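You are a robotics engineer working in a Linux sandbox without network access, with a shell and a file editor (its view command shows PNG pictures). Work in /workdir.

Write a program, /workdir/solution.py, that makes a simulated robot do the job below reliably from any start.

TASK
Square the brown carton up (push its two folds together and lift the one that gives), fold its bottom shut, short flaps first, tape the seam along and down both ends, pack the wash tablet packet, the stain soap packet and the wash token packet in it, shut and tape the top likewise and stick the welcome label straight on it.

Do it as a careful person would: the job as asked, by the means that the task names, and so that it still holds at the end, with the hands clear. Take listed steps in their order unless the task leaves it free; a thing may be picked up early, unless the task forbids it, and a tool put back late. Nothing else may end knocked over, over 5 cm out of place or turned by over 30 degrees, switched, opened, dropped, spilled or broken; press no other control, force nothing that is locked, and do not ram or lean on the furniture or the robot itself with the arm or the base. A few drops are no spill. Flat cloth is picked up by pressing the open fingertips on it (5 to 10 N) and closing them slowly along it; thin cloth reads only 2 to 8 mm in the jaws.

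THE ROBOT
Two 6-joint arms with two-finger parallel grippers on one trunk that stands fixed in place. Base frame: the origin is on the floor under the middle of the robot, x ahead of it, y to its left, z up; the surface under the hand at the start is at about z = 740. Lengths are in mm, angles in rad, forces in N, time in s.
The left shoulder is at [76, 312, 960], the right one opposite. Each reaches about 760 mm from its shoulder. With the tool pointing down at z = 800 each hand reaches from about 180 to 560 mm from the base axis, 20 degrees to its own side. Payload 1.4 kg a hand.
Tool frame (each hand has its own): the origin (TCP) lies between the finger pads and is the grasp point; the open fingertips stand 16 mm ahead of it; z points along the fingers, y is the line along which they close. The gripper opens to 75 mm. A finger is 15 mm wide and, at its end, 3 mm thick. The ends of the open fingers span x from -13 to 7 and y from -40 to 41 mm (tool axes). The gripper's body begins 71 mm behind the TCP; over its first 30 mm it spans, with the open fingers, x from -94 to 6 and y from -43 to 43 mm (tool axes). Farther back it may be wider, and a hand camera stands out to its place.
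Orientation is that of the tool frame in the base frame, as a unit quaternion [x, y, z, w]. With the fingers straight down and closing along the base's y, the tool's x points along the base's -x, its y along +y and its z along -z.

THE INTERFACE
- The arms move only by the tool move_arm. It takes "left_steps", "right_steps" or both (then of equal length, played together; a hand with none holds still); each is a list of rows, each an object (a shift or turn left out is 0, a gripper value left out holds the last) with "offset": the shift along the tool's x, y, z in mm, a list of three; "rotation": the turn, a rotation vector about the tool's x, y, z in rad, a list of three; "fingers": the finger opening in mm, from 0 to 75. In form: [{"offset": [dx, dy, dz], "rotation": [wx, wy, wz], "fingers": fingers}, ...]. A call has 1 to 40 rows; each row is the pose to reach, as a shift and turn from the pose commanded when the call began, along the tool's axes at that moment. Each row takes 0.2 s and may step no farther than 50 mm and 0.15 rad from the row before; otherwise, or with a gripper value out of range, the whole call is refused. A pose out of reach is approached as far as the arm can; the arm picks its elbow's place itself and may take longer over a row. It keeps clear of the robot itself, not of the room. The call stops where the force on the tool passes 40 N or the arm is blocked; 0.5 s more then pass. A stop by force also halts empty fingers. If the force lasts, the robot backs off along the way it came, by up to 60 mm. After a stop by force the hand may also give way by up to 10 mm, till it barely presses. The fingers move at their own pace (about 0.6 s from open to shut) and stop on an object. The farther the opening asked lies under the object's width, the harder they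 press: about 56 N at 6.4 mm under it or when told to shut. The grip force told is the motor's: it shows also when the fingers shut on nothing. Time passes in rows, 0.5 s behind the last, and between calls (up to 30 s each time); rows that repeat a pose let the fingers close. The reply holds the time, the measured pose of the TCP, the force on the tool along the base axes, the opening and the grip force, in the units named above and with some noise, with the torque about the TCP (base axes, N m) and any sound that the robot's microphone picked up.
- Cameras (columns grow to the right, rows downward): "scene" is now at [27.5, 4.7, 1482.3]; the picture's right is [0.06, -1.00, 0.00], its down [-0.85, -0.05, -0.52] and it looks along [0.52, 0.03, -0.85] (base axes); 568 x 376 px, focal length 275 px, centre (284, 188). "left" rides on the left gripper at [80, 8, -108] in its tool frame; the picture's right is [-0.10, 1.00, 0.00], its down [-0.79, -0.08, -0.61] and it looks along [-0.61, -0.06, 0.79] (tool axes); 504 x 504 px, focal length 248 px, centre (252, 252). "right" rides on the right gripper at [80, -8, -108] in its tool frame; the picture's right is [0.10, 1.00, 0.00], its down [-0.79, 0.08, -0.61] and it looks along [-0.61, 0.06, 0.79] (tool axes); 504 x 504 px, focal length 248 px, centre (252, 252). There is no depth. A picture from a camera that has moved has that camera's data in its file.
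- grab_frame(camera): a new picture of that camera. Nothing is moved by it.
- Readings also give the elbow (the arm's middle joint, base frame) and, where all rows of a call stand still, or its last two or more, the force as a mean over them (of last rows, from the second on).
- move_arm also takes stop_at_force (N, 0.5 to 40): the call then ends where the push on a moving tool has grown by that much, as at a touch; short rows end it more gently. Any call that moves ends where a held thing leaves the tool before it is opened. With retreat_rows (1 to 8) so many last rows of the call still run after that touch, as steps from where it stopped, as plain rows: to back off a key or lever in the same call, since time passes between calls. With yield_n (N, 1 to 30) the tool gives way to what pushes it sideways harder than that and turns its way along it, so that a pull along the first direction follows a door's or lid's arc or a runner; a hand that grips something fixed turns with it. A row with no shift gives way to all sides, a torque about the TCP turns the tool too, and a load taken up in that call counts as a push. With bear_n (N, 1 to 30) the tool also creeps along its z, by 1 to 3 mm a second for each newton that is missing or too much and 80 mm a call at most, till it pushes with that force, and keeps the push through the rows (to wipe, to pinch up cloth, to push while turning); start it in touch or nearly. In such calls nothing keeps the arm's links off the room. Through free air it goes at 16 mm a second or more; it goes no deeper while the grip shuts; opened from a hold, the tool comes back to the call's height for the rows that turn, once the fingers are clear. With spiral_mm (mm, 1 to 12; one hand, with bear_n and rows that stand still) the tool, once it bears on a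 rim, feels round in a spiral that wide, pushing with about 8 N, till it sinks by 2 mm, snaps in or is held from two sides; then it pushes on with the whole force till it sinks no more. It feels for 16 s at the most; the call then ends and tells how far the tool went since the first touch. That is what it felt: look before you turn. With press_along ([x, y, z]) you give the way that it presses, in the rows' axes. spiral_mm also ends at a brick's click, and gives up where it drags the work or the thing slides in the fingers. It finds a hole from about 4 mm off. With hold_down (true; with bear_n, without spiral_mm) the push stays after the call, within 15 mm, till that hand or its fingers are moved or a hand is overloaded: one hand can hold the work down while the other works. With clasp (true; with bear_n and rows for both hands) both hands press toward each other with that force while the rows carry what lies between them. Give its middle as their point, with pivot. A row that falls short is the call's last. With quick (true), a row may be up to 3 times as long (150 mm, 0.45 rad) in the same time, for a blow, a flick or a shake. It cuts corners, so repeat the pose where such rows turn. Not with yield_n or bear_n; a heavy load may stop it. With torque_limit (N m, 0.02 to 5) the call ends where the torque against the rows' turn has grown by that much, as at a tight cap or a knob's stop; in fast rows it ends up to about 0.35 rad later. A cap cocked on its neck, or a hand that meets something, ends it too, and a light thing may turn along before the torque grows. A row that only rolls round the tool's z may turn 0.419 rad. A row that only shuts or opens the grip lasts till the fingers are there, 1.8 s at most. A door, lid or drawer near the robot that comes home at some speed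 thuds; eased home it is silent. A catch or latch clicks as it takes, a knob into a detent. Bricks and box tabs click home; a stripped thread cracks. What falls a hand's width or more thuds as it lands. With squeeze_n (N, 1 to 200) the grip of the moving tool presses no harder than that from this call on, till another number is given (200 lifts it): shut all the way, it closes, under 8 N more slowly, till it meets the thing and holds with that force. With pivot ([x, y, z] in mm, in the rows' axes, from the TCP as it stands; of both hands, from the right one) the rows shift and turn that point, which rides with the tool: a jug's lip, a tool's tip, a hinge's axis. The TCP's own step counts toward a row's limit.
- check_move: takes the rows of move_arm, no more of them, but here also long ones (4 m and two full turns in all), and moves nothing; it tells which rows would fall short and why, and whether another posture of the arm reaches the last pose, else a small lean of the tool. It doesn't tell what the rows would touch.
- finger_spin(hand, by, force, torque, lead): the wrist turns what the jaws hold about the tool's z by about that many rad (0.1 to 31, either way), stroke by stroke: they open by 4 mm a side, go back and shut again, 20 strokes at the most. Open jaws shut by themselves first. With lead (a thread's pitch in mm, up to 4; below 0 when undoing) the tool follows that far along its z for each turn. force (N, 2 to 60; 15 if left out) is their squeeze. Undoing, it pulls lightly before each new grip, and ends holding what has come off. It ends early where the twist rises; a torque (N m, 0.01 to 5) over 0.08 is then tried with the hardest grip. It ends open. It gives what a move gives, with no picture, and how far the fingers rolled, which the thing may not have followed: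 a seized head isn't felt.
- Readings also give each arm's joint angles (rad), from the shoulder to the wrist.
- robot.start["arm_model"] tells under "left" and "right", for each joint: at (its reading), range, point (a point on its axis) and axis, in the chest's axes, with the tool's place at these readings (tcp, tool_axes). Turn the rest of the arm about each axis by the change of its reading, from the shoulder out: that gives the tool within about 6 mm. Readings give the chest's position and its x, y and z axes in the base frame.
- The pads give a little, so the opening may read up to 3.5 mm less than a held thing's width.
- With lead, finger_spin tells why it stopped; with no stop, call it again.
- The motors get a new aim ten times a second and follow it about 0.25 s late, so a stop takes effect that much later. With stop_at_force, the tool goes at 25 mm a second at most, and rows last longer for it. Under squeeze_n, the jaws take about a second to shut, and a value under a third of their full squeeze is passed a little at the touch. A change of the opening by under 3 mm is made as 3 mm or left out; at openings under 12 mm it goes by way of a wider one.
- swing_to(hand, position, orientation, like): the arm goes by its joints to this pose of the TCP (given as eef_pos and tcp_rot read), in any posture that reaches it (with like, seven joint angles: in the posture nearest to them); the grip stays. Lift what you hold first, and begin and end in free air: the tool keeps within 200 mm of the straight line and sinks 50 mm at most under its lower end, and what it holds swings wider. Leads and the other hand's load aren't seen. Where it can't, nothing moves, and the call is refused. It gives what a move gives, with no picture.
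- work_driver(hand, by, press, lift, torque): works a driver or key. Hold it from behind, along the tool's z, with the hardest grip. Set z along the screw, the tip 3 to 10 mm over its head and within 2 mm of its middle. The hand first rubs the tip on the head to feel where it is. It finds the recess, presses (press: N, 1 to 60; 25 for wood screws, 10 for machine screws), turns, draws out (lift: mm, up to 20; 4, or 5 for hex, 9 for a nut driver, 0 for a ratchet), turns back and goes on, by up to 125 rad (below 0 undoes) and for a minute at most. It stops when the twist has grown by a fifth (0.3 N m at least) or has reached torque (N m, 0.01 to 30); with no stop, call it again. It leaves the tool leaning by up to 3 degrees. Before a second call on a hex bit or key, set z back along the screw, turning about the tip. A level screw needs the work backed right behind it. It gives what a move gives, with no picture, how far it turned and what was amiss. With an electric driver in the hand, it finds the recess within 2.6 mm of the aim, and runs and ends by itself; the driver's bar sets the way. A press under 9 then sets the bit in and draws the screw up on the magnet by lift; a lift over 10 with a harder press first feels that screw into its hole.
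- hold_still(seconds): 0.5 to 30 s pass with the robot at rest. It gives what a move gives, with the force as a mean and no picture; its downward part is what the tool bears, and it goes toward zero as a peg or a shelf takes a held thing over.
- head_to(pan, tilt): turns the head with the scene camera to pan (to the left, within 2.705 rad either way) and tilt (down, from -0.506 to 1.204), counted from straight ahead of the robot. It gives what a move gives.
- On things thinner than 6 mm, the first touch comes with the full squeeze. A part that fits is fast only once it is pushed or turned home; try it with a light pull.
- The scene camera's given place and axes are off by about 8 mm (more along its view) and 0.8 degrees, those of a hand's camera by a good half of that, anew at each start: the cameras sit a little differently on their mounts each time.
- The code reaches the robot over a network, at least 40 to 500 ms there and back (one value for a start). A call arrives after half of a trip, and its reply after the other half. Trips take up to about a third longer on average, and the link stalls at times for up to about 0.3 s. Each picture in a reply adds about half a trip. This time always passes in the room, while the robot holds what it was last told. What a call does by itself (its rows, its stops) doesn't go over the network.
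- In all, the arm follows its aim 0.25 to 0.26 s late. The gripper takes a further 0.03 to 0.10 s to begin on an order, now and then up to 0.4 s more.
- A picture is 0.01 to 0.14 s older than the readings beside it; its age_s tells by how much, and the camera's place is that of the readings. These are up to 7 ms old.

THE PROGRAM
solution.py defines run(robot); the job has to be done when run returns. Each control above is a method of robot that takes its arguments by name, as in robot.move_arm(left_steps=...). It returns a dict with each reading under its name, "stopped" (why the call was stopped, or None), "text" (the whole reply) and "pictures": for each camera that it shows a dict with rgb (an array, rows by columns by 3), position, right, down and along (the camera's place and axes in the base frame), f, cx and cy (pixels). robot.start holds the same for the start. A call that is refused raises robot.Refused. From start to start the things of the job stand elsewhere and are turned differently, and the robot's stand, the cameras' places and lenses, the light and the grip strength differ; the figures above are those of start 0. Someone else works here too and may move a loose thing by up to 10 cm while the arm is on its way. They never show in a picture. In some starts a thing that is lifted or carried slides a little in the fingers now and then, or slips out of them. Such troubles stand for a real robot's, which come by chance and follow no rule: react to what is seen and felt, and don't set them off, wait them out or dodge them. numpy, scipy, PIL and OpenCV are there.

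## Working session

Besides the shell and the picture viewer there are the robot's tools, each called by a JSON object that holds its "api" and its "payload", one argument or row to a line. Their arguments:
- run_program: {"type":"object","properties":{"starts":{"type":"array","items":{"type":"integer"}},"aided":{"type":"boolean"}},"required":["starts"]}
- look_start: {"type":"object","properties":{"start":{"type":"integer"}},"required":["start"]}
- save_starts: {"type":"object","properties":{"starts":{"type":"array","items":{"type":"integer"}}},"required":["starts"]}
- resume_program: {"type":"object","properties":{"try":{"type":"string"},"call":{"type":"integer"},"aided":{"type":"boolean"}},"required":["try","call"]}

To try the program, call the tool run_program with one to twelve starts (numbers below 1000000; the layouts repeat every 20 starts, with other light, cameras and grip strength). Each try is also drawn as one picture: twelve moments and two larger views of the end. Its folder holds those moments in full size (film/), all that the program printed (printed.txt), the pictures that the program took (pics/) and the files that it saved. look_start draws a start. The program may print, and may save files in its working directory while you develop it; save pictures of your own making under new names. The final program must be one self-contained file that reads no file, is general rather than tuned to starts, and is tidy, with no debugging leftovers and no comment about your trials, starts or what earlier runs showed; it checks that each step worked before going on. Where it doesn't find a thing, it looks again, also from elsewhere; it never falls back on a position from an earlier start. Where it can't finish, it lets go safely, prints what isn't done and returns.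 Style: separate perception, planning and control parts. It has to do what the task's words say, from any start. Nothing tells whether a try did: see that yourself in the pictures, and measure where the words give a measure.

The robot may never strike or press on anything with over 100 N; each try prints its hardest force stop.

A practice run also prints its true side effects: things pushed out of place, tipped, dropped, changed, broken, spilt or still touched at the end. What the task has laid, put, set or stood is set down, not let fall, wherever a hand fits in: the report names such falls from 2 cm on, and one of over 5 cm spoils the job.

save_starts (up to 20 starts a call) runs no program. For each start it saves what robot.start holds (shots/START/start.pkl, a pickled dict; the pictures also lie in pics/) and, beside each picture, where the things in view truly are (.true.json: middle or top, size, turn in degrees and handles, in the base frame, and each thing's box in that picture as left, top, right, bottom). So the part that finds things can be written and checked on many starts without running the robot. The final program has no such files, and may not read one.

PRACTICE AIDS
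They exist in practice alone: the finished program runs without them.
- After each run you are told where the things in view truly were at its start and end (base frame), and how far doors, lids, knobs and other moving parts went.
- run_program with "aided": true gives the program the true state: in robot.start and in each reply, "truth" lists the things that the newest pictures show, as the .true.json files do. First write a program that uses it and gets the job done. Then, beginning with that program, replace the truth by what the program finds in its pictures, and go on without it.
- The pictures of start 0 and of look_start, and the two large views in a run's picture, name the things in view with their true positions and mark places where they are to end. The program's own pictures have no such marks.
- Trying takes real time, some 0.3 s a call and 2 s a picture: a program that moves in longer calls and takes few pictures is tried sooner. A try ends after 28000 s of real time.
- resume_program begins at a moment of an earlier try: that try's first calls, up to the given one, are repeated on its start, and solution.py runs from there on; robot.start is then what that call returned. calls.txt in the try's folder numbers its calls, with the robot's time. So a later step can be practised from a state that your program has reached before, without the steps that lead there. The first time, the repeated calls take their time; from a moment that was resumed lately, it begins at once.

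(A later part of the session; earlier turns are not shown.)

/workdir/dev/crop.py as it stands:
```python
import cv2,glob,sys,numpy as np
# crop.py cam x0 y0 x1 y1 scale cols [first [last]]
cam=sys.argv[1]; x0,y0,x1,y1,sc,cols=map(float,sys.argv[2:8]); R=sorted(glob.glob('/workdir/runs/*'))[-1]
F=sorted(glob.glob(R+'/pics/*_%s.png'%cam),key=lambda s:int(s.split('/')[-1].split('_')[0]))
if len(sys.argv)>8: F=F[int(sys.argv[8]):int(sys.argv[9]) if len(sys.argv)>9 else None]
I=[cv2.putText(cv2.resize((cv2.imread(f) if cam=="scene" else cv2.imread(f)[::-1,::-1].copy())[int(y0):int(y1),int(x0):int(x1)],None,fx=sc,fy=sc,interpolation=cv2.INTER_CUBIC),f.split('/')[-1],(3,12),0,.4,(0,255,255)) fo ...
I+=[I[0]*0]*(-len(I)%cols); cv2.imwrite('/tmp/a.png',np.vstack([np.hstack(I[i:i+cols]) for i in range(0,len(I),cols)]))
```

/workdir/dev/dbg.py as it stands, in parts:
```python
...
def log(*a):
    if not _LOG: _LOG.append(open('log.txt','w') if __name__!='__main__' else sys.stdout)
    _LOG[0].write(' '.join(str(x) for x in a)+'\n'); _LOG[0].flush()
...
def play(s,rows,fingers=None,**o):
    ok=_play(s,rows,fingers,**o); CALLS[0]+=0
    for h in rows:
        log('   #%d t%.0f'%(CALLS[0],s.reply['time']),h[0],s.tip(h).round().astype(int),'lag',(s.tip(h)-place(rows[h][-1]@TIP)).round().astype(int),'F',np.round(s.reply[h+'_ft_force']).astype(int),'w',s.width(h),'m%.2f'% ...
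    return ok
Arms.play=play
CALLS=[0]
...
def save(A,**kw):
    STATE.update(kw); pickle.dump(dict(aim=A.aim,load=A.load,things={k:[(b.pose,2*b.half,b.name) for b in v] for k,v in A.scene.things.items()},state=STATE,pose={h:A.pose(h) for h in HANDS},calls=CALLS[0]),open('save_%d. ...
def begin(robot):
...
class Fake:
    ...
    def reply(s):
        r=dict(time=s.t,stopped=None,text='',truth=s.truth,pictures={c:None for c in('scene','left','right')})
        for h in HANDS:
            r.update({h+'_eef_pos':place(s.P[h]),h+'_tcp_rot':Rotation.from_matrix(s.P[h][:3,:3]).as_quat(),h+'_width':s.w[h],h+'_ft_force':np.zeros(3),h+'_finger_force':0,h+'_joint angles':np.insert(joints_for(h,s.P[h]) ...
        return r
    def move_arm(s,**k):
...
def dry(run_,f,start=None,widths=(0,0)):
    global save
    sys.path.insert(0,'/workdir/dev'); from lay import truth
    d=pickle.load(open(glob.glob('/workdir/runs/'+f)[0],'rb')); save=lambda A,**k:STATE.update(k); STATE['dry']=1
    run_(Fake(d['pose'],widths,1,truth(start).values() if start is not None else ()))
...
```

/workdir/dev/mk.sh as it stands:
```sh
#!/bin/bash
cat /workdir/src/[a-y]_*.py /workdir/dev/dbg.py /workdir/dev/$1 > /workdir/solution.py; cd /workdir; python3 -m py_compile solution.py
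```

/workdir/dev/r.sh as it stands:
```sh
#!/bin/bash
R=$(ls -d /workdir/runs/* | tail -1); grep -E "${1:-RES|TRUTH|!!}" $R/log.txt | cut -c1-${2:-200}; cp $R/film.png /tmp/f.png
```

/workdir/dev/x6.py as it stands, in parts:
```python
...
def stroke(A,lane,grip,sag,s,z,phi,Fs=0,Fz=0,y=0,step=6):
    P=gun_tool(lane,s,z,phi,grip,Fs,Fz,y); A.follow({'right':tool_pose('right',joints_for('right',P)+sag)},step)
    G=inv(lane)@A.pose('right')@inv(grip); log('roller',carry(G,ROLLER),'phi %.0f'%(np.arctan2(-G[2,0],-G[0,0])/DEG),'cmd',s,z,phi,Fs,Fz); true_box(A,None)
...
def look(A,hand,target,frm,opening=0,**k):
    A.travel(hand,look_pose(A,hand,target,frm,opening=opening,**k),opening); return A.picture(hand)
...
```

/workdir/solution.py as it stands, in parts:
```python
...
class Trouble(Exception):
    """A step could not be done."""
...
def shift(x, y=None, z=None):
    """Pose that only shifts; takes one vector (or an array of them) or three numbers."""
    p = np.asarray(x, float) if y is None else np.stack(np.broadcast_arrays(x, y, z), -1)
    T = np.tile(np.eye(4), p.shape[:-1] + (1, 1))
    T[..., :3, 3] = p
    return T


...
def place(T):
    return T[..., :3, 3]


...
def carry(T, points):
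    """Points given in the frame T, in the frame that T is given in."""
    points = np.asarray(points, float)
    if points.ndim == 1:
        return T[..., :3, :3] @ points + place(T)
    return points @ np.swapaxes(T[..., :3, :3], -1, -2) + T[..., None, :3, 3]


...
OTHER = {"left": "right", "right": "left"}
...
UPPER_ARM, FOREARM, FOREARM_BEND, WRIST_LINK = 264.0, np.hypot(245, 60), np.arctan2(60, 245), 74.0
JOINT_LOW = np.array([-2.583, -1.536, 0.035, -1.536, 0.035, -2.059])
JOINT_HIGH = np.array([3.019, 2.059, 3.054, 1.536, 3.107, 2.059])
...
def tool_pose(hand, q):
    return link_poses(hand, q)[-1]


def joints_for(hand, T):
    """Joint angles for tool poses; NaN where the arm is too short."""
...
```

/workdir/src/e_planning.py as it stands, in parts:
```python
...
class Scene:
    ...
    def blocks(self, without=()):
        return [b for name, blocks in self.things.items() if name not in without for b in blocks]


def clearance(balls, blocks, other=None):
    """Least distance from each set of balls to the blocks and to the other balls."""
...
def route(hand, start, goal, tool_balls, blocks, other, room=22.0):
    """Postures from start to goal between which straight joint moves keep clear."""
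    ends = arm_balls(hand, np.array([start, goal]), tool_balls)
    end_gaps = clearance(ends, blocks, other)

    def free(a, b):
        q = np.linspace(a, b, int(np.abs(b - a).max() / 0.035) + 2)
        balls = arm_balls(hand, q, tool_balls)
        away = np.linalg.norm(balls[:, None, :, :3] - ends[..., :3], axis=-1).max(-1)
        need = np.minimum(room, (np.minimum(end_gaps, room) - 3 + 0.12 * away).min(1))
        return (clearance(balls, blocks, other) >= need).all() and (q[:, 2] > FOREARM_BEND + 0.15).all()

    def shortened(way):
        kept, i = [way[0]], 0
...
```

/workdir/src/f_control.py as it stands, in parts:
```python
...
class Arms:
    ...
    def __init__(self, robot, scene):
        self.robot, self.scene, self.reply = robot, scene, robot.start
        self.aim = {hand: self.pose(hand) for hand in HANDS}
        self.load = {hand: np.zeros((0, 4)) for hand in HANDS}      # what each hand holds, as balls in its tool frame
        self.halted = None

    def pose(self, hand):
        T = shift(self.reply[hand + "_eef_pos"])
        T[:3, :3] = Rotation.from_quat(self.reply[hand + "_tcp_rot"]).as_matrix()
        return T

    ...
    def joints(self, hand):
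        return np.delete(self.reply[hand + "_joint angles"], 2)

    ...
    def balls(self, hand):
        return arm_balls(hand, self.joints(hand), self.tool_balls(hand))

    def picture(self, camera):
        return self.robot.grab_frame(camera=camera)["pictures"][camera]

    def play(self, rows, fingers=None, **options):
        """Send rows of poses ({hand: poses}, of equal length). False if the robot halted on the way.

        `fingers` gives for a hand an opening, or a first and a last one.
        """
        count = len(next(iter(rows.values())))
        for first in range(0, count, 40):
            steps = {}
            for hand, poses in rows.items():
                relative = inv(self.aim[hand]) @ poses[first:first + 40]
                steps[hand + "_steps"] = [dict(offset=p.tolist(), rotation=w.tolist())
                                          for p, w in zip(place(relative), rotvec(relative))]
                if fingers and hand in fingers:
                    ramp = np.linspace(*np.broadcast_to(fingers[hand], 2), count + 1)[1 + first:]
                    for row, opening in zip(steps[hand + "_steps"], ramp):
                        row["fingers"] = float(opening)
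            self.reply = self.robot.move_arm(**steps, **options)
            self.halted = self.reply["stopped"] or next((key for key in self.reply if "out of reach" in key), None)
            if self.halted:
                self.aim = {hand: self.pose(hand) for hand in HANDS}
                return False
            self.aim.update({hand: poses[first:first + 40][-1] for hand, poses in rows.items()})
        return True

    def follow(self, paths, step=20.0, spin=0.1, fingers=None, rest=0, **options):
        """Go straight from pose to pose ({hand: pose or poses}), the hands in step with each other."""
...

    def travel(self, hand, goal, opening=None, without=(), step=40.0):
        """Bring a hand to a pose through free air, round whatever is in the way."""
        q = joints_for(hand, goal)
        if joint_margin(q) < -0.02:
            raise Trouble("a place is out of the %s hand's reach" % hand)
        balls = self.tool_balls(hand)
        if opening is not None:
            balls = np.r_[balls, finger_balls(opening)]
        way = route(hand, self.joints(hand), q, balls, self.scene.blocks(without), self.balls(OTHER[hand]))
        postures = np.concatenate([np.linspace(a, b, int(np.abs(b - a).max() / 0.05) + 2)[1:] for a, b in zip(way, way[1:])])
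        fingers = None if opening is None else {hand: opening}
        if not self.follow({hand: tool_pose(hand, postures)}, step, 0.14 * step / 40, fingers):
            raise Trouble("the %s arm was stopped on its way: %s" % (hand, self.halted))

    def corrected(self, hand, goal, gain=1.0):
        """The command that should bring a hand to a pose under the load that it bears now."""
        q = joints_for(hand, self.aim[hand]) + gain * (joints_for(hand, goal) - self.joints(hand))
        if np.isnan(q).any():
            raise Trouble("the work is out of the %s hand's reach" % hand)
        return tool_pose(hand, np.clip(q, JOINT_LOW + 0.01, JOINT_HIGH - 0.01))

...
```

View /tmp/a.png

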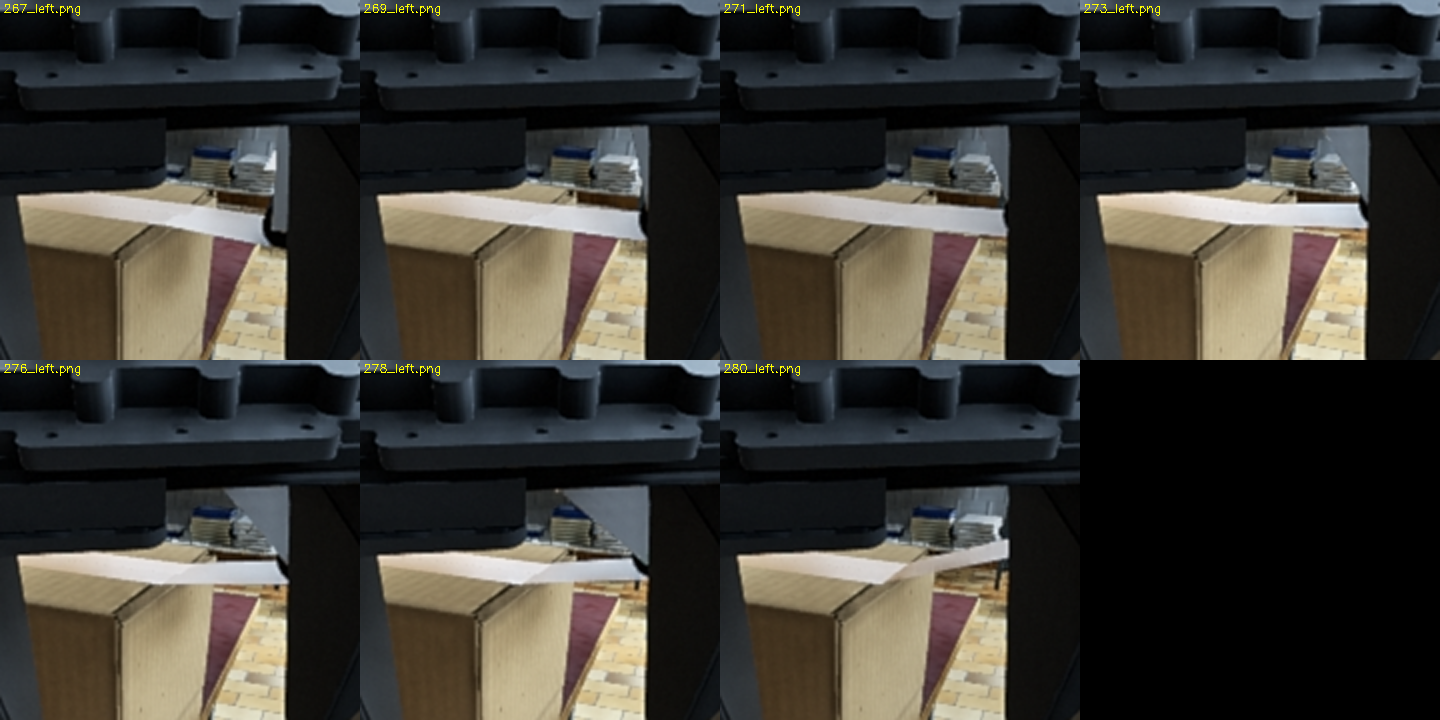

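```bash
cd /workdir/dev; python3 - <<'E'
import re
p='/workdir/src/e_planning.py'; s=open(p).read()
s=s.replace("""    end_gaps = clearance(ends, blocks, other)
""","""    end_gaps = clearance(ends, blocks, other)
    least_bend = min(FOREARM_BEND + 0.55, start[2], goal[2]) - 0.01
""").replace("(q[:, 2] > FOREARM_BEND + 0.15).all()","(q[:, 2] > least_bend).all()")
open(p,'w').write(s)
p='/workdir/src/f_control.py'; s=open(p).read()
a=s.index("        way = route(hand, self.joints(hand)"); b=s.index("    def corrected")
s=s[:a]+'''        fingers = None if opening is None else {hand: opening}
        for room in (22, 35, 50):
            way = route(hand, self.joints(hand), q, balls, self.scene.blocks(without), self.balls(OTHER[hand]), room)
            postures = [np.linspace(a, b, int(np.abs(b - a).max() / 0.05) + 2)[1:] for a, b in zip(way, way[1:])]
            if self.follow({hand: tool_pose(hand, np.concatenate(postures))}, step, 0.14 * step / 40, fingers):
                return
        raise Trouble("the %s arm was stopped on its way: %s" % (hand, self.halted))

'''+s[b:]
open(p,'w').write(s)
E
./mk.sh x6.py; cd /tmp; python3 /workdir/solution.py | grep -E '!!|gap|look|Err|Trou|#229|#230'
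```

```text
   !! margin right -0.016476917425379545 [0.3, 0.99, 0.46, 0.13, 0.31, -0.01]
   #229 t6 r [ 590   43 1151] lag [ 1 -1  3] F [0 0 0] w 22 m-0.02 
   #230 t8 l [366  78 958] lag [ 0  0 -1] F [0 0 0] w 0.0 m0.59 
look 0.6154859064371251 42.24460011830963
```

{"api": "resume_program", "payload": {
  "try": "045_start8",
  "call": 228,
  "aided": true
}}

```text
start 8: the program crashed; ended at 382 s after 3 calls; force stops 0; side effects: wc gun is still touched; picture: runs/048_start8/film.png
truly, at the start (base frame, mm): brown carton middle [476.0, 97.0, 742.0], turned -90.0 degrees; wash tablet packet middle [575.0, 414.0, 758.0], turned -31.0 degrees; brown carton inside top [431.0, 97.0, 818.0], turned -90.0 degrees; stain soap packet middle [348.0, 355.0, 755.0], turned 94.0 degrees; wash token packet middle [683.0, 122.0, 755.0], turned -36.0 degrees; welcome label middle [590.0, -235.0, 815.0], turned -90.0 degrees; brown carton back bottom flap middle [387.0, -53.0, 751.0], turned to 0.0 degrees (shut 90.0, open 0.0); brown carton left bottom flap middle [391.0, 132.0, 748.0], turned to 0.0 degrees (shut 90.0, open 0.0); brown carton left wall middle [476.0, 132.0, 748.0], turned to 2.0 degrees (shut 90.0, open 0.0); brown carton front bottom flap middle [387.0, 97.0, 742.0], turned to 0.0 degrees (shut 90.0, open 0.0); brown carton back wall middle [476.0, -53.0, 751.0], turned to 178.0 degrees (shut 90.0, open 0.0); brown carton left top flap middle [561.0, 132.0, 748.0], turned to 0.0 degrees (shut 90.0, open 0.0); brown carton front top flap middle [565.0, 97.0, 742.0], turned to 0.0 degrees (shut 90.0, open 0.0); brown carton back top flap middle [564.0, -53.0, 751.0], turned to 0.0 degrees (shut 90.0, open 0.0)
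truly, at the end (base frame, mm): brown carton middle [400.0, 96.0, 866.0], turned 178.0 degrees; wash tablet packet middle [575.0, 414.0, 758.0], turned -31.0 degrees; brown carton inside top [398.0, 20.0, 911.0], turned 178.0 degrees; stain soap packet middle [334.0, 328.0, 755.0], turned 95.0 degrees; wash token packet middle [683.0, 122.0, 755.0], turned -36.0 degrees; welcome label middle [590.0, -235.0, 815.0], turned -90.0 degrees; red tape gun middle [571.0, -11.0, 1186.0], turned -8.0 degrees; brown carton right wall middle [283.0, 23.0, 866.0], turned to 87.4 degrees (shut 90.0, open 0.0); brown carton right bottom flap middle [321.0, 20.0, 913.0], turned to 90.9 degrees (shut 90.0, open 0.0); brown carton front bottom flap middle [399.0, 58.0, 917.0], turned to 90.4 degrees (shut 90.0, open 0.0); brown carton right top flap middle [283.0, 23.0, 782.0], turned to -0.0 degrees (shut 90.0, open 0.0); brown carton back bottom flap middle [391.0, -19.0, 917.0], turned to 90.3 degrees (shut 90.0, open 0.0); brown carton front top flap middle [400.0, 96.0, 778.0], turned to 0.5 degrees (shut 90.0, open 0.0); brown carton back wall middle [389.0, -57.0, 866.0], turned to 92.6 degrees (shut 90.0, open 0.0); brown carton left bottom flap middle [469.0, 19.0, 911.0], turned to 93.3 degrees (shut 90.0, open 0.0)
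truly, parts that move: brown carton back bottom flap turns from 90 (shut) to 0 (open) degrees: 0 at the start, 0 to 90.3 on the way, 90.3 at the end; brown carton left bottom flap turns from 90 (shut) to 0 (open) degrees: 0 at the start, 0 to 93.3 on the way, 93.3 at the end; brown carton left wall turns from 90 (shut) to 0 (open) degrees: 2 at the start, 2 to 2 on the way, 2 at the end; brown carton front bottom flap turns from 90 (shut) to 0 (open) degrees: 0 at the start, 0 to 90.4 on the way, 90.4 at the end; brown carton back wall turns from 90 (shut) to 0 (open) degrees: 178 at the start, 92.6 to 178 on the way, 92.6 at the end; brown carton left top flap turns from 90 (shut) to 0 (open) degrees: 0 at the start, 0 to 0 on the way, 0 at the end; brown carton front top flap turns from 90 (shut) to 0 (open) degrees: 0 at the start, 0 to 0.5 on the way, 0.5 at the end; brown carton back top flap turns from 90 (shut) to 0 (open) degrees: 0 at the start, 0 to 0 on the way, 0 at the end
Traceback (most recent call last):
  File "solution.py", line 709, in run
    A.travel('right',gun_tool(lane,-160,40,90,grip),step=25)
    ~~~~~~~~^^^^^^^^^^^^^^^^^^^^^^^^^^^^^^^^^^^^^^^^^^^^^^^^
  File "solution.py", line 499, in travel
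    raise Trouble("the %s arm was stopped on its way: %s" % (hand, self.halted))
<run_path>.Trouble: the right arm was stopped on its way: right hand out of reach, approached as far as the arm can
```

```bash
cd /workdir/dev; ./r.sh '#|roller' 220;  python3 crop.py left 130 60 390 300 1.45 4 1
```

```text
   #229 t379 r [ 509  -12 1286] lag [-80 -56 138] F [-2  0 -5] w 21.8 m-0.07 right hand out of reach, approached as far as the arm can
   #230 t380 r [ 532    1 1259] lag [-56 -43 111] F [-1 -1 -4] w 21.8 m-0.10 right hand out of reach, approached as far as the arm can
   #231 t382 r [ 550   13 1234] lag [-38 -31  87] F [-3 -2 -5] w 21.8 m-0.08 right hand out of reach, approached as far as the arm canTraceback (most recent call last):
  File "/workdir/dev/crop.py", line 7, in <module>
    I+=[I[0]*0]*(-len(I)%cols); cv2.imwrite('/tmp/a.png',np.vstack([np.hstack(I[i:i+cols]) for i in range(0,len(I),cols)]))
        ~^^^
IndexError: list index out of range
```

View /tmp/a.png

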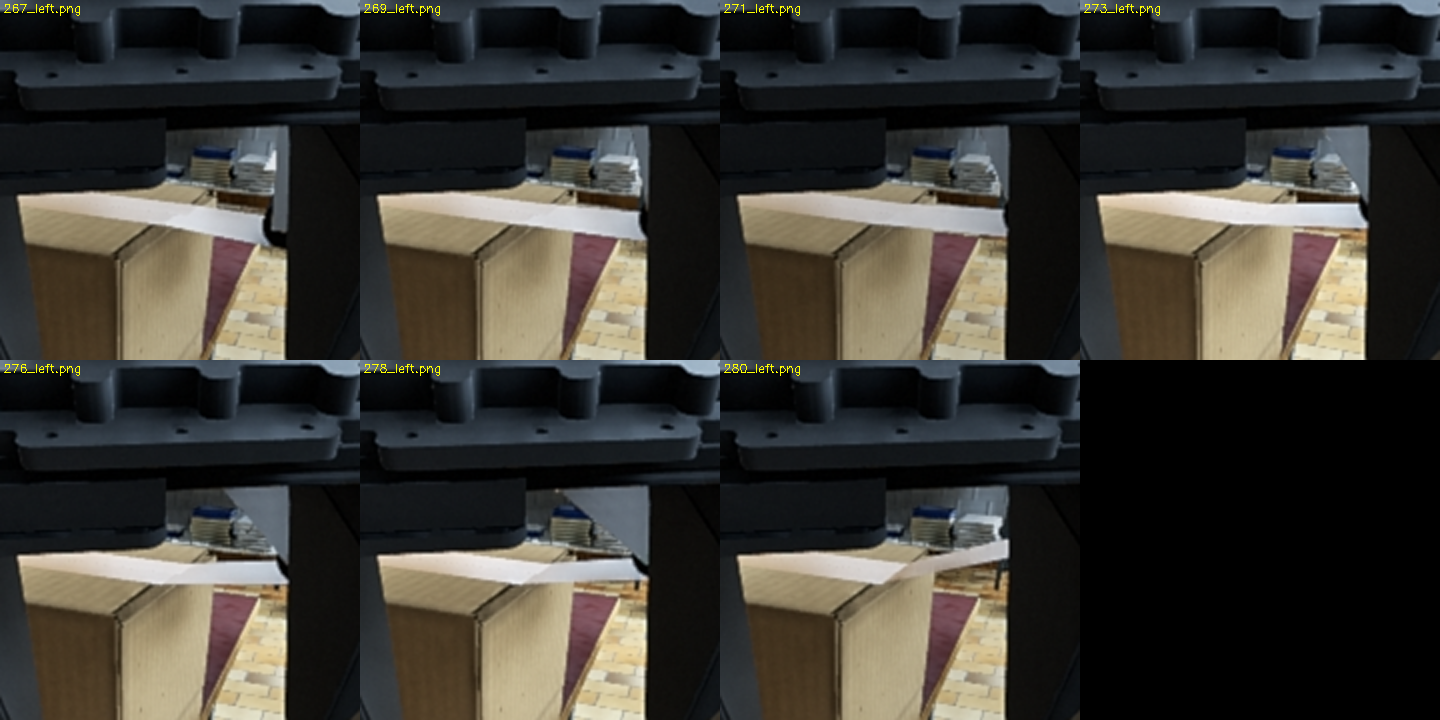

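```bash
cd /workdir/dev; sed -i "s/A.travel('right',gun_tool(lane,-160,40,90,grip),step=25)/A.travel('right',gun_tool(lane,-60,60,65,grip),step=25); go(-150,40,70,step=15); go(-155,0,80,step=15)/" x6.py; ./mk.sh x6.py; cd /tmp; python3 /workdir/solution.py | grep -E '!!|gap|look|Err|Trou|#229|#23[0-3]'
```

```text
   #229 t4 r [ 408   46 1165] lag [1 0 2] F [0 0 0] w 22 m0.45 
   #230 t6 r [ 508   44 1181] lag [1 0 3] F [0 0 0] w 22 m0.33 
   #231 t8 r [ 547   44 1145] lag [ 1 -1  3] F [0 0 0] w 22 m0.30 
   #232 t10 l [366  78 958] lag [ 0  0 -1] F [0 0 0] w 0.0 m0.59 
   #233 t11 l [366  77 921] lag [-1  0 -1] F [0 0 0] w 0.0 m0.65 
look 0.6154859064371251 42.24460011830963
```

{"api": "resume_program", "payload": {
  "try": "045_start8",
  "call": 228,
  "aided": true
}}

```text
start 8: the program ran to its end; ended at 442 s after 39 calls; force stops 0; side effects: wc carton right is still touched; wc gun is still touched; picture: runs/049_start8/film.png
truly, at the start (base frame, mm): brown carton middle [476.0, 97.0, 742.0], turned -90.0 degrees; wash tablet packet middle [575.0, 414.0, 758.0], turned -31.0 degrees; brown carton inside top [431.0, 97.0, 818.0], turned -90.0 degrees; stain soap packet middle [348.0, 355.0, 755.0], turned 94.0 degrees; wash token packet middle [683.0, 122.0, 755.0], turned -36.0 degrees; welcome label middle [590.0, -235.0, 815.0], turned -90.0 degrees; brown carton back bottom flap middle [387.0, -53.0, 751.0], turned to 0.0 degrees (shut 90.0, open 0.0); brown carton left bottom flap middle [391.0, 132.0, 748.0], turned to 0.0 degrees (shut 90.0, open 0.0); brown carton left wall middle [476.0, 132.0, 748.0], turned to 2.0 degrees (shut 90.0, open 0.0); brown carton front bottom flap middle [387.0, 97.0, 742.0],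 turned to 0.0 degrees (shut 90.0, open 0.0); brown carton back wall middle [476.0, -53.0, 751.0], turned to 178.0 degrees (shut 90.0, open 0.0); brown carton left top flap middle [561.0, 132.0, 748.0], turned to 0.0 degrees (shut 90.0, open 0.0); brown carton front top flap middle [565.0, 97.0, 742.0], turned to 0.0 degrees (shut 90.0, open 0.0); brown carton back top flap middle [564.0, -53.0, 751.0], turned to 0.0 degrees (shut 90.0, open 0.0)
truly, at the end (base frame, mm): brown carton middle [310.0, 111.0, 876.0], turned 167.0 degrees; wash tablet packet middle [575.0, 414.0, 758.0], turned -31.0 degrees; brown carton inside top [282.0, 36.0, 914.0], turned 167.0 degrees; stain soap packet middle [334.0, 328.0, 755.0], turned 95.0 degrees; wash token packet middle [683.0, 122.0, 755.0], turned -36.0 degrees; welcome label middle [590.0, -235.0, 815.0], turned -90.0 degrees; red tape gun middle [408.0, -22.0, 1147.0], turned 2.0 degrees; brown carton front top flap middle [335.0, 110.0, 791.0], turned to 1.4 degrees (shut 90.0, open 0.0); brown carton front bottom flap middle [288.0, 73.0, 922.0], turned to 90.3 degrees (shut 90.0, open 0.0); brown carton left wall middle [396.0, 12.0, 901.0], turned to 87.4 degrees (shut 90.0, open 0.0); brown carton left bottom flap middle [349.0, 22.0, 934.0], turned to 93.3 degrees (shut 90.0, open 0.0); brown carton left top flap middle [420.0, 12.0, 819.0], turned to 0.0 degrees (shut 90.0, open 0.0); brown carton back bottom flap middle [266.0, -1.0, 916.0], turned to 90.2 degrees (shut 90.0, open 0.0); brown carton right bottom flap middle [209.0, 51.0, 895.0], turned to 90.9 degrees (shut 90.0, open 0.0); brown carton back wall middle [272.0, -38.0, 865.0], turned to 92.6 degrees (shut 90.0, open 0.0); brown carton right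 top flap middle [210.0, 61.0, 759.0], turned to -0.0 degrees (shut 90.0, open 0.0)
truly, parts that move: brown carton back bottom flap turns from 90 (shut) to 0 (open) degrees: 0 at the start, 0 to 90.3 on the way, 90.2 at the end; brown carton left bottom flap turns from 90 (shut) to 0 (open) degrees: 0 at the start, 0 to 93.3 on the way, 93.3 at the end; brown carton left wall turns from 90 (shut) to 0 (open) degrees: 2 at the start, 2 to 87.4 on the way, 87.4 at the end; brown carton front bottom flap turns from 90 (shut) to 0 (open) degrees: 0 at the start, 0 to 90.4 on the way, 90.3 at the end; brown carton back wall turns from 90 (shut) to 0 (open) degrees: 178 at the start, 92.6 to 178 on the way, 92.6 at the end; brown carton left top flap turns from 90 (shut) to 0 (open) degrees: 0 at the start, 0 to 0 on the way, 0 at the end; brown carton front top flap turns from 90 (shut) to 0 (open) degrees: 0 at the start, 0 to 1.5 on the way, 1.4 at the end; brown carton back top flap turns from 90 (shut) to 0 (open) degrees: 0 at the start, 0 to 0 on the way, 0 at the end
```

```bash
cd /workdir/dev; ./r.sh '#|roller' 220;  python3 crop.py left 130 60 390 300 1.45 4 1 && echo fresh
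```

```text
   #229 t378 r [ 408   43 1178] lag [ 0 -3 15] F [-2 -1 -4] w 21.8 m0.45 
   #230 t380 r [ 509   44 1210] lag [ 1 -1 31] F [-4 -2 -7] w 21.8 m0.32 
roller [-164.4    3.3  108.1] phi 64 cmd -150 40 70 0 0
   #231 t382 r [ 552   43 1182] lag [ 6 -1 39] F [-5 -2 -7] w 21.8 m0.20 
roller [-177.9    3.    73.6] phi 73 cmd -155 0 80 0 0
   #232 t384 l [366  79 959] lag [0 1 1] F [-3  1 -1] w 0.0 m0.58 
   #233 t386 l [367  78 928] lag [1 1 6] F [ 1 -1  3] w 0.0 m0.64 
   #234 t388 l [367  80 925] lag [ 25 -22  38] F [ 0 -1 14] w 0.0 m0.64 
   #235 t391 r [ 601   34 1141] lag [ 3  0 61] F [ 0  0 -3] w 21.8 m-0.06 right hand out of reach, approached as far as the arm can
roller [-184.2    9.7   31.9] phi 86 cmd -150 -55 97 0 0
   #236 t395 r [ 584   34 1071] lag [ 7 -1 -8] F [ 9  1 -4] w 21.8 m0.25 
roller [-152.9    5.4  -36.8] phi 91 cmd -128 -55 97 0 0
   #237 t396 r [ 573   37 1063] lag [10 -1 -7] F [ 4  0 -4] w 21.8 m0.22 
roller [-128.7    6.5  -41.6] phi 95 cmd -126 -55 97 2 0
   #238 t397 r [ 571   37 1064] lag [15 -2 -2] F [ 3  1 -4] w 21.8 m0.22 
roller [-127.3    6.7  -40.3] phi 95 cmd -126 -55 97 3 0
   #239 t398 r [ 570   37 1064] lag [20 -3  2] F [ 2  0 -5] w 21.8 m0.21 
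roller [-126.5    6.8  -40.1] phi 95 cmd -126 -55 97 4 0
   #240 t399 r [ 570   38 1065] lag [26 -4  7] F [10  2 -3] w 21.8 m0.21 
roller [-125.7    6.6  -39.6] phi 95 cmd -126 -55 97 5 0
   #241 t401 r [ 569   37 1084] lag [26 -4  0] F [ 3 -1 -7] w 21.8 m0.22 
roller [-125.7    7.2  -20.3] phi 95 cmd -126 -30 97 5 0
   #242 t403 r [ 563   35 1104] lag [27 -7 -3] F [ 3  0 -5] w 21.8 m0.22 
roller [-125.1   10.4   -1.9] phi 93 cmd -126 -10 95 5 0
   #243 t404 r [ 557   33 1121] lag [ 10  -5 -10] F [ 1  0 -4] w 21.8 m0.22 
roller [-115.9   11.6   16.4] phi 94 cmd -126 2 95 3 1
   #244 t406 r [ 551   33 1135] lag [  2  -3 -11] F [ 4  0 -3] w 21.8 m0.24 
roller [-127.4    9.5   26.2] phi 89 cmd -125 12 92 1 0
   #245 t407 r [ 530   32 1127] lag [  2  -3 -16] F [ 4  0 -3] w 21.8 m0.28 
roller [-125.4   11.8   16.6] phi 83 cmd -120 16 85 0 -2
   #247 t410 r [ 512   31 1114] lag [10 -5 -5] F [ 4  1 -3] w 21.8 m0.32 
roller [-123.3   14.5    4.2] phi 78 cmd -110 14 80 0 -5
   #248 t411 r [ 502   28 1112] lag [20 -7  0] F [ 8  1 -2] w 21.8 m0.36 
roller [-120.9   18.6    3.3] phi 75 cmd -90 14 80 0 -6
   #250 t414 l [345  94 924] lag [-21  17 -34] F [0 1 2] w 0.0 m0.55 
   #251 t416 l [269 214 944] lag [-18  17 -15] F [ 1 -1  0] w 0.0 m0.45 
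   #252 t419 r [ 424   32 1089] lag [  3  -3 -24] F [ 2 -1 -4] w 21.8 m0.38 
roller [-19.8  21.5 -20.4] phi 82 cmd -30 14 80 0 -6
   #253 t423 l [405 171 889] lag [-25  23 -39] F [-2  1 -1] w 74.8 m0.64 
   #255 t425 r [ 454   34 1102] lag [ -2  -2 -16] F [-2  0 -4] w 21.8 m0.34 
roller [-28.5  15.8  -5.4] phi 89 cmd -30 16.5 90 0 -6
   #257 t427 r [ 490   34 1110] lag [  0  -1 -10] F [-2  0 -5] w 21.8 m0.31 
roller [-43.8  13.    6.1] phi 96 cmd -30 21.5 100 0 -6
   #259 t430 r [ 523   35 1109] lag [ 1 -1 -7] F [-3  0 -4] w 21.8 m0.29 
roller [-56.3   8.4  11.1] phi 102 cmd -30 26.5 110 0 -6
   #261 t432 r [ 553   36 1102] lag [ 3  1 -2] F [-8 -3 -8] w 21.8 m0.26 
roller [-65.8   5.8  14.1] phi 109 cmd -30 31.5 120 0 -6
   #263 t436 r [ 483   31 1173] lag [ -1  -3 -16] F [ 2 -1 -4] w 21.8 m0.30 
roller [-41.9  10.1  67.3] phi 94 cmd -30 60 100 0 0
   #265 t441 r [ 383    1 1192] lag [ -5  -4 -25] F [ 3  1 -3] w 21.8 m0.33 
roller [-3.5 41.3 82.7] phi 75 cmd 0 80 80 0 0
fresh
```

```bash
cd /workdir/dev; grep -h -E "left the tool|blocked|force" ../runs/0[23]*/log.txt | sed 's/.* m-\?[0-9.]* //' | cut -c1-150 | sort | uniq -c | sort -rn | head; grep -h -A3 -B1 "left the tool" ../runs/03[0-9]*/log.txt | head -30 | cut -c1-200
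```

```text
      2 stopped in row 6 (right hand): the held thing left the tool; the commanded pose is now the measured one
      2 stopped in row 4 (right hand): the held thing left the tool; the commanded pose is now the measured one
      2 stopped in row 2 (right hand): the held thing left the tool; the commanded pose is now the measured one
      1   t 137.7 r [335 -53 970] err [ 8 21 64] F [-2 -1  1] w 0.0 stopped in row 2 (left hand): the arm was blocked (hand on something outside); the command
      1   t 137.7 l [ 466   77 1010] err [108 -20 122] F [0 0 3] w 0.0 stopped in row 2 (left hand): the arm was blocked (hand on something outside); the comm
BOX [380.2   0.5 866.4] yaw -96.3 Z [   0.   -0. -100.] W 88 LB=127 RB=126 
   #79 t136 l [350 103 892] lag [ 1 -5  7] F [-1 -1  0] w 15.3 m0.42 stopped in row 6 (right hand): the held thing left the tool; the commanded pose is now the measured one
   #79 t136 r [ 330 -100  890] lag [5 4 5] F [ 1  0 -1] w 16.0 m0.47 stopped in row 6 (right hand): the held thing left the tool; the commanded pose is now the measured one
BOX [380.9   0.8 866.4] yaw -95.6 Z [  -0.    0. -100.] W 88 LB=154 RB=152 
   #80 t138 l [350 105 892] lag [ 1 -4  7] F [-1  0  0] w 11.2 m0.41 stopped in row 4 (right hand): the held thing left the tool; the commanded pose is now the measured one
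   #80 t138 r [ 330 -100  891] lag [5 5 5] F [1 1 1] w 15.0 m0.46 stopped in row 4 (right hand): the held thing left the tool; the commanded pose is now the measured one
BOX [380.9   1.4 866.6] yaw -95.6 Z [  -0.    0. -100.] W 88 LB=162 RB=153 
5.5 1.7
   #82 t139 l [348  97 890] lag [1 0 5] F [1 0 2] w 55.4 m0.41 
--
BOX [339.   23.6 863.5] yaw -127.5 Z [-81.  58.  -5.] W 87 FB=3 LB=92 LT=1 RB=90 RT=2 
   #105 t182 l [399  35 910] lag [6 1 5] F [0 1 0] w 0.0 m0.52 stopped in row 2 (right hand): the held thing left the tool; the commanded pose is now the measured one
   #105 t182 r [402 -27 906] lag [ 8 -1  1] F [2 1 1] w 0.0 m0.49 stopped in row 2 (right hand): the held thing left the tool; the commanded pose is now the measured one
BOX [325.5   9.7 818.4] yaw -140.3 Z [-64.  77.   0.] W 87 BT=1 FB=2 LB=92 LT=1 RB=89 RT=1 
   #106 t184 l [397  37 906] lag [ 7 -6 17] F [0 0 5] w 0.0 m0.52 
   #106 t184 r [394 -31 897] lag [4 4 8] F [0 0 1] w 0.0 m0.50 
```

```bash
cd /workdir/dev; python3 - <<'E'
p='/workdir/src/f_control.py'; s=open(p).read()
a=s.index("            self.reply = self.robot.move_arm(**steps"); b=s.index("            self.aim.update({hand: poses[first")
s=s[:a]+'''            strain = {hand: np.nan_to_num(joints_for(hand, self.aim[hand]) - self.joints(hand)) for hand in rows}
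            self.reply = self.robot.move_arm(**steps, **options)
            self.halted = self.reply["stopped"] or next((key for key in self.reply if "out of reach" in key), None)
            if self.reply["stopped"]:
                self.aim.update({hand: self.pose(hand) for hand in rows})
            elif self.halted:
                self.aim.update({hand: tool_pose(hand, self.joints(hand) + strain[hand]) for hand in rows})
                self.unsure |= set(rows)
            if self.halted:
                return False
'''+s[b:]
s=s.replace("""        self.halted = None
""","""        self.halted = None
        self.unsure = set()                                         # hands whose last command is known only roughly
""")
s=s.replace("""        for room in (22, 35, 50):
""","""        for room in (22, 35, 50):
            self.restate(hand)
""")
s=s.replace("""    def travel(self""",'''    def restate(self, hand):
        """Tell a hand in free air its pose outright, if a call that fell short has left its command in doubt."""
        if hand in self.unsure:
            q = np.clip(np.nan_to_num(joints_for(hand, self.aim[hand]), nan=self.joints(hand)), JOINT_LOW + 0.05, JOINT_HIGH - 0.05)
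            q[2] = max(q[2], FOREARM_BEND + 0.3)
            self.aim[hand] = tool_pose(hand, q)
            self.reply = self.robot.swing_to(hand=hand, position=place(self.aim[hand]).tolist(), like=np.insert(q, 2, 0).tolist(),
                                             orientation=Rotation.from_matrix(self.aim[hand][:3, :3]).as_quat().tolist())
            self.unsure.discard(hand)

    def travel(self''')
open(p,'w').write(s)
p='dbg.py'; s=open(p).read()
s=s.replace("    return ok\nArms.play","    if s.halted: log('   TEXT',s.reply['text'][:700].replace('\\n',' | ') if not s.reply['stopped'] else '',s.reply.get(s.halted))\n    return ok\nArms.play")
open(p,'w').write(s)
E
cp y0.py x6.py; cat >> x6.py <<'E'
def run(robot):
    A=begin(robot); grip=STATE['grip']; L0=STATE['lane']; lane=shift(3,8,4)@L0; sag=STATE['sag']
    go=lambda *a,**k:stroke(A,lane,grip,sag,*a,**k)
    go(0,14,75,0,-6)
    look(A,'left',carry(lane,[10,0,30]),[-.1,1,.15],dist=260,opening=75); save(A)
    for p in(85,95,105,115):
        go(10,14+(p-85)*.5,p,0,-6); A.picture('left')
    go(10,60,100); A.picture('left'); go(30,70,80); A.picture('left'); A.picture('scene'); save(A)
if __name__=='__main__': dry(run,'044*/save_206.pkl',8,(0,22))
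E
./mk.sh x6.py; cd /tmp; python3 /workdir/solution.py | grep -E '!!|gap|look|Err|Trou'
```

```text
look 0.7241547540458868 42.244600118309656
```

{"api": "resume_program", "payload": {
  "try": "044_start8",
  "call": 206,
  "aided": true
}}

```text
start 8: the program ran to its end; ended at 366 s after 16 calls; force stops 0; side effects: wc gun is still touched; picture: runs/050_start8/film.png
truly, at the start (base frame, mm): brown carton middle [476.0, 97.0, 742.0], turned -90.0 degrees; wash tablet packet middle [575.0, 414.0, 758.0], turned -31.0 degrees; brown carton inside top [431.0, 97.0, 818.0], turned -90.0 degrees; stain soap packet middle [348.0, 355.0, 755.0], turned 94.0 degrees; wash token packet middle [683.0, 122.0, 755.0], turned -36.0 degrees; welcome label middle [590.0, -235.0, 815.0], turned -90.0 degrees; brown carton back bottom flap middle [387.0, -53.0, 751.0], turned to 0.0 degrees (shut 90.0, open 0.0); brown carton left bottom flap middle [391.0, 132.0, 748.0], turned to 0.0 degrees (shut 90.0, open 0.0); brown carton left wall middle [476.0, 132.0, 748.0], turned to 2.0 degrees (shut 90.0, open 0.0); brown carton front bottom flap middle [387.0, 97.0, 742.0], turned to 0.0 degrees (shut 90.0, open 0.0); brown carton back wall middle [476.0, -53.0, 751.0], turned to 178.0 degrees (shut 90.0, open 0.0); brown carton left top flap middle [561.0, 132.0, 748.0], turned to 0.0 degrees (shut 90.0, open 0.0); brown carton front top flap middle [565.0, 97.0, 742.0], turned to 0.0 degrees (shut 90.0, open 0.0); brown carton back top flap middle [564.0, -53.0, 751.0], turned to 0.0 degrees (shut 90.0, open 0.0)
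truly, at the end (base frame, mm): brown carton middle [400.0, 96.0, 866.0], turned 179.0 degrees; wash tablet packet middle [575.0, 414.0, 758.0], turned -31.0 degrees; brown carton inside top [399.0, 19.0, 911.0], turned 179.0 degrees; stain soap packet middle [334.0, 328.0, 755.0], turned 95.0 degrees; wash token packet middle [683.0, 122.0, 755.0], turned -36.0 degrees; welcome label middle [590.0, -235.0, 815.0], turned -90.0 degrees; red tape gun middle [381.0, 21.0, 1135.0], turned -7.0 degrees; brown carton front bottom flap middle [399.0, 58.0, 917.0], turned to 90.4 degrees (shut 90.0, open 0.0); brown carton right bottom flap middle [322.0, 20.0, 913.0], turned to 90.9 degrees (shut 90.0, open 0.0); brown carton front top flap middle [400.0, 96.0, 778.0], turned to 0.1 degrees (shut 90.0, open 0.0); brown carton right wall middle [283.0, 22.0, 866.0], turned to 87.4 degrees (shut 90.0, open 0.0); brown carton back bottom flap middle [391.0, -19.0, 917.0], turned to 90.3 degrees (shut 90.0, open 0.0); brown carton right top flap middle [283.0, 22.0, 782.0], turned to -0.0 degrees (shut 90.0, open 0.0); brown carton back wall middle [390.0, -57.0, 866.0], turned to 92.6 degrees (shut 90.0, open 0.0); brown carton left top flap middle [507.0, 16.0, 782.0], turned to 0.0 degrees (shut 90.0, open 0.0)
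truly, parts that move: brown carton back bottom flap turns from 90 (shut) to 0 (open) degrees: 0 at the start, 0 to 90.4 on the way, 90.3 at the end; brown carton left bottom flap turns from 90 (shut) to 0 (open) degrees: 0 at the start, 0 to 0 on the way, 0 at the end; brown carton left wall turns from 90 (shut) to 0 (open) degrees: 2 at the start, 2 to 87.4 on the way, 87.4 at the end; brown carton front bottom flap turns from 90 (shut) to 0 (open) degrees: 0 at the start, 0 to 90.4 on the way, 90.4 at the end; brown carton back wall turns from 90 (shut) to 0 (open) degrees: 178 at the start, 92.6 to 178 on the way, 92.6 at the end; brown carton left top flap turns from 90 (shut) to 0 (open) degrees: 0 at the start, 0 to 0 on the way, 0 at the end; brown carton front top flap turns from 90 (shut) to 0 (open) degrees: 0 at the start, -1.7 to 0.1 on the way, 0.1 at the end; brown carton back top flap turns from 90 (shut) to 0 (open) degrees: 0 at the start, 0 to 0 on the way, 0 at the end
```

```bash
cd /workdir/dev; ./r.sh '#|roller|TEXT' 220;  python3 crop.py left 130 60 390 300 1.45 4 1 && echo fresh
```

```text
   #207 t347 r [ 377   45 1124] lag [ 3  0 17] F [3 1 4] w 21.8 m0.48  rip
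roller [ 6.1  3.2 14.8] phi 76 cmd 0 14 75 0 -6
   #208 t348 l [380 149 928] lag [0 1 0] F [-1 -1  0] w 75.1 m0.73 
   #210 t350 r [ 397   46 1125] lag [-1  0 11] F [2 1 1] w 21.8 m0.44 
roller [14.1  2.1 15.3] phi 85 cmd 10 14.0 85 0 -6
   #212 t353 r [ 429   47 1120] lag [-3  1  0] F [-4 -1 -2] w 21.8 m0.40  rip
roller [14.   1.1 15.5] phi 95 cmd 10 19.0 95 0 -6
   #214 t355 r [ 462   46 1110] lag [-4  0 -8] F [-3  0 -2] w 21.8 m0.35 
roller [10.   2.8 15.5] phi 104 cmd 10 24.0 105 0 -6
   #216 t357 r [ 493   47 1099] lag [ -3   0 -12] F [-4 -1 -4] w 21.8 m0.33 
roller [ 2.1  0.8 15.6] phi 112 cmd 10 29.0 115 0 -6
   #218 t361 r [ 446   45 1164] lag [  2   0 -25] F [ 0  0 -4] w 21.8 m0.36 
roller [11.8  1.9 63.6] phi 99 cmd 10 60 100 0 0
   #220 t366 r [ 360   45 1183] lag [  0   1 -27] F [ 0 -1 -6] w 21.8 m0.48 
roller [39.2  3.5 72.7] phi 81 cmd 30 70 80 0 0
fresh
```

View /tmp/a.png

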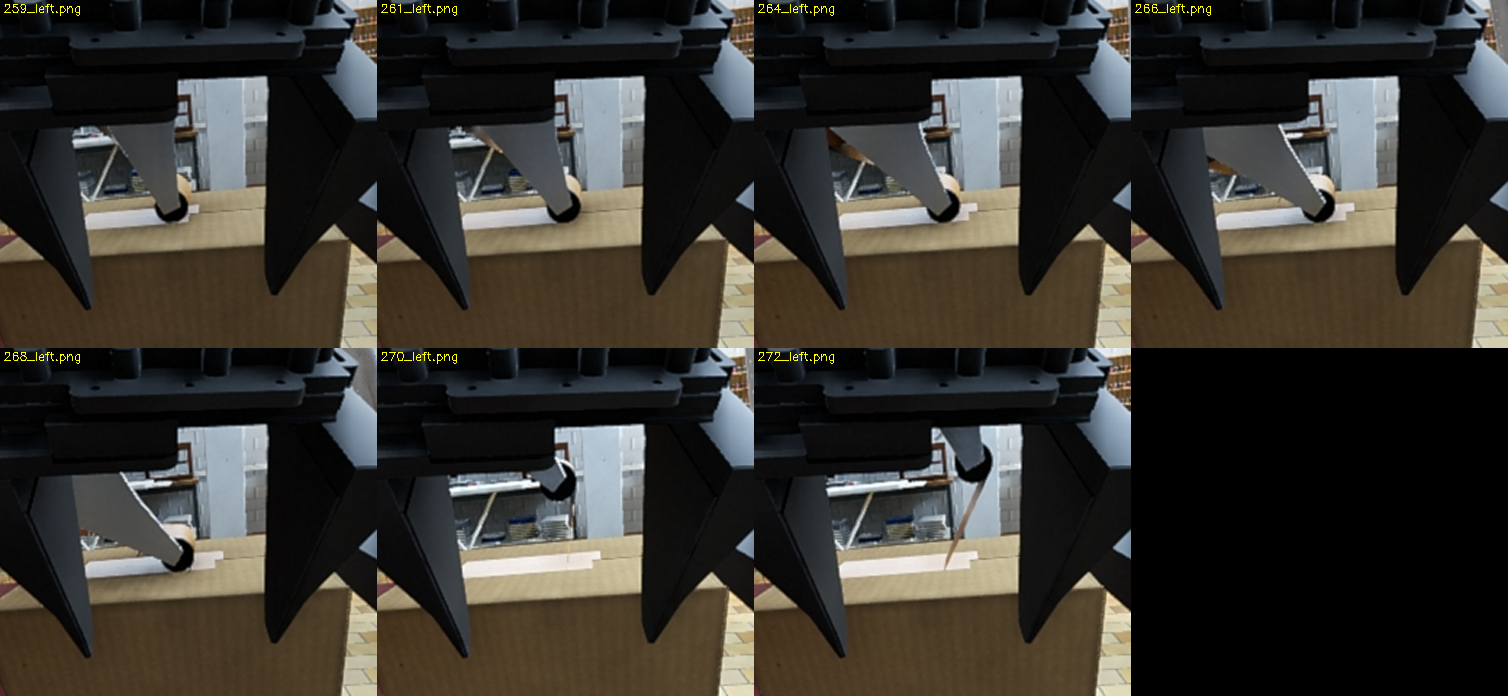

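```bash
cd /workdir; python3 - <<'E'
import cv2,numpy as np
L=[('003_start3/pics/005_right',(355,265)),('004_start3/pics/004_right',(280,345)),('004_start3/pics/006_right',(285,350)),('004_start3/pics/009_right',(365,285)),('003_start3/pics/012_right',(205,290)),('003_start3/pics/014_right',(350,430))]
I=[]
for f,(x,y) in L:
    a=cv2.imread('runs/%s.png'%f)[::-1,::-1]; a=cv2.copyMakeBorder(a,0,80,0,80,0); I.append(cv2.resize(a[y-70:y+70,x-70:x+70],None,fx=3.5,fy=3.5,interpolation=cv2.INTER_CUBIC))
cv2.imwrite('/tmp/a.png',np.vstack([np.hstack(I[:3]),np.hstack(I[3:])]))
E
```

```text
(no output)
```

View /tmp/a.png

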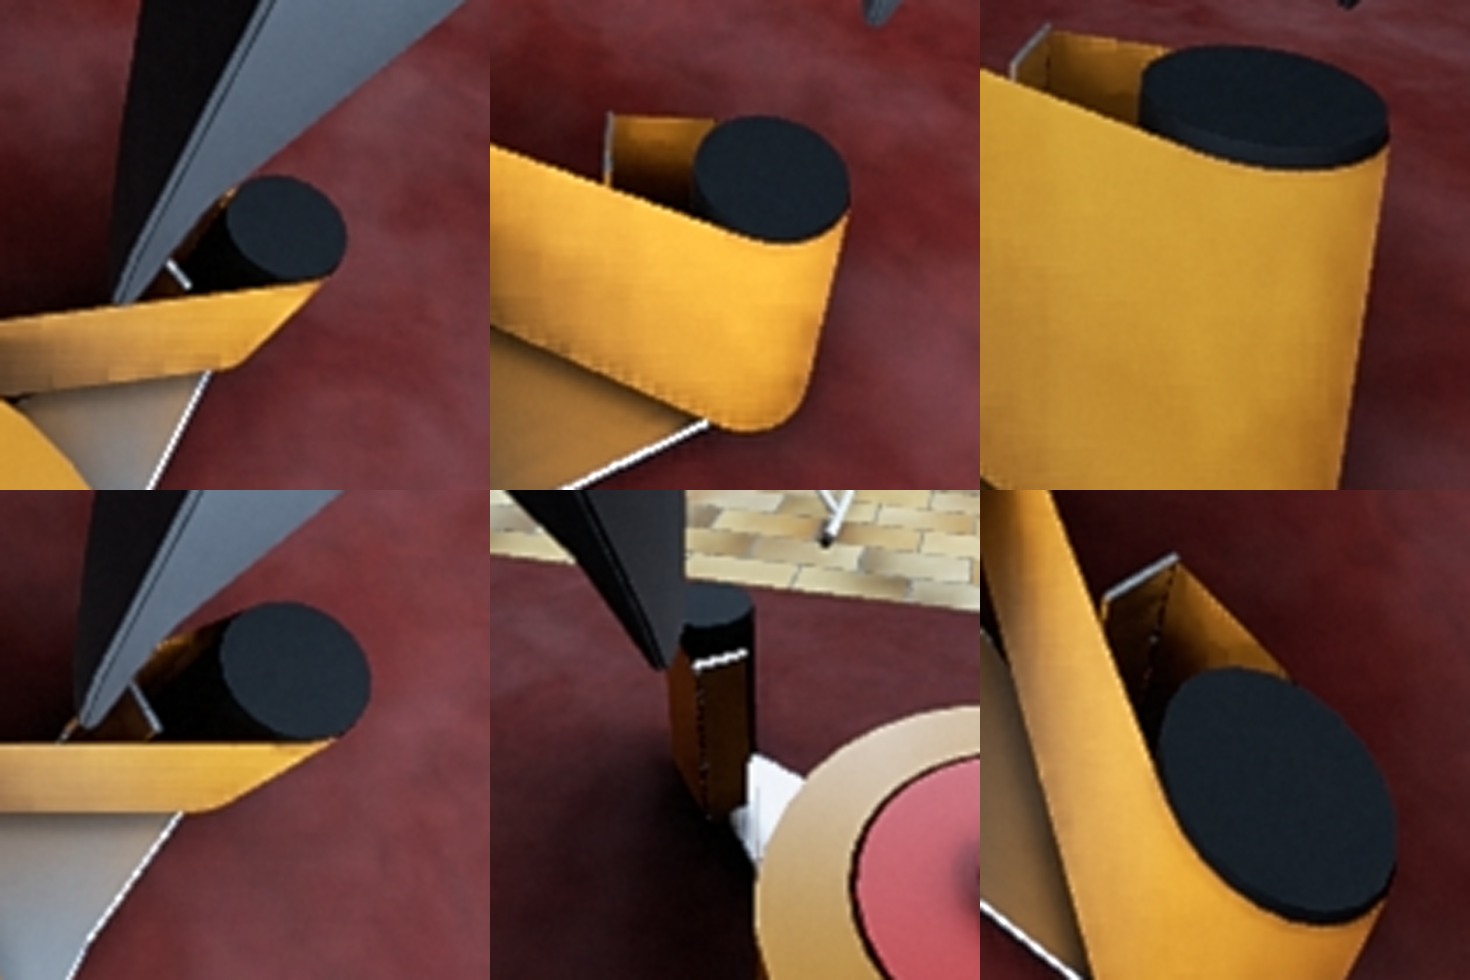

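```bash
cd /workdir/dev; python3 crop.py left 175 140 285 230 4.5 3 2
```

```text
(no output)
```

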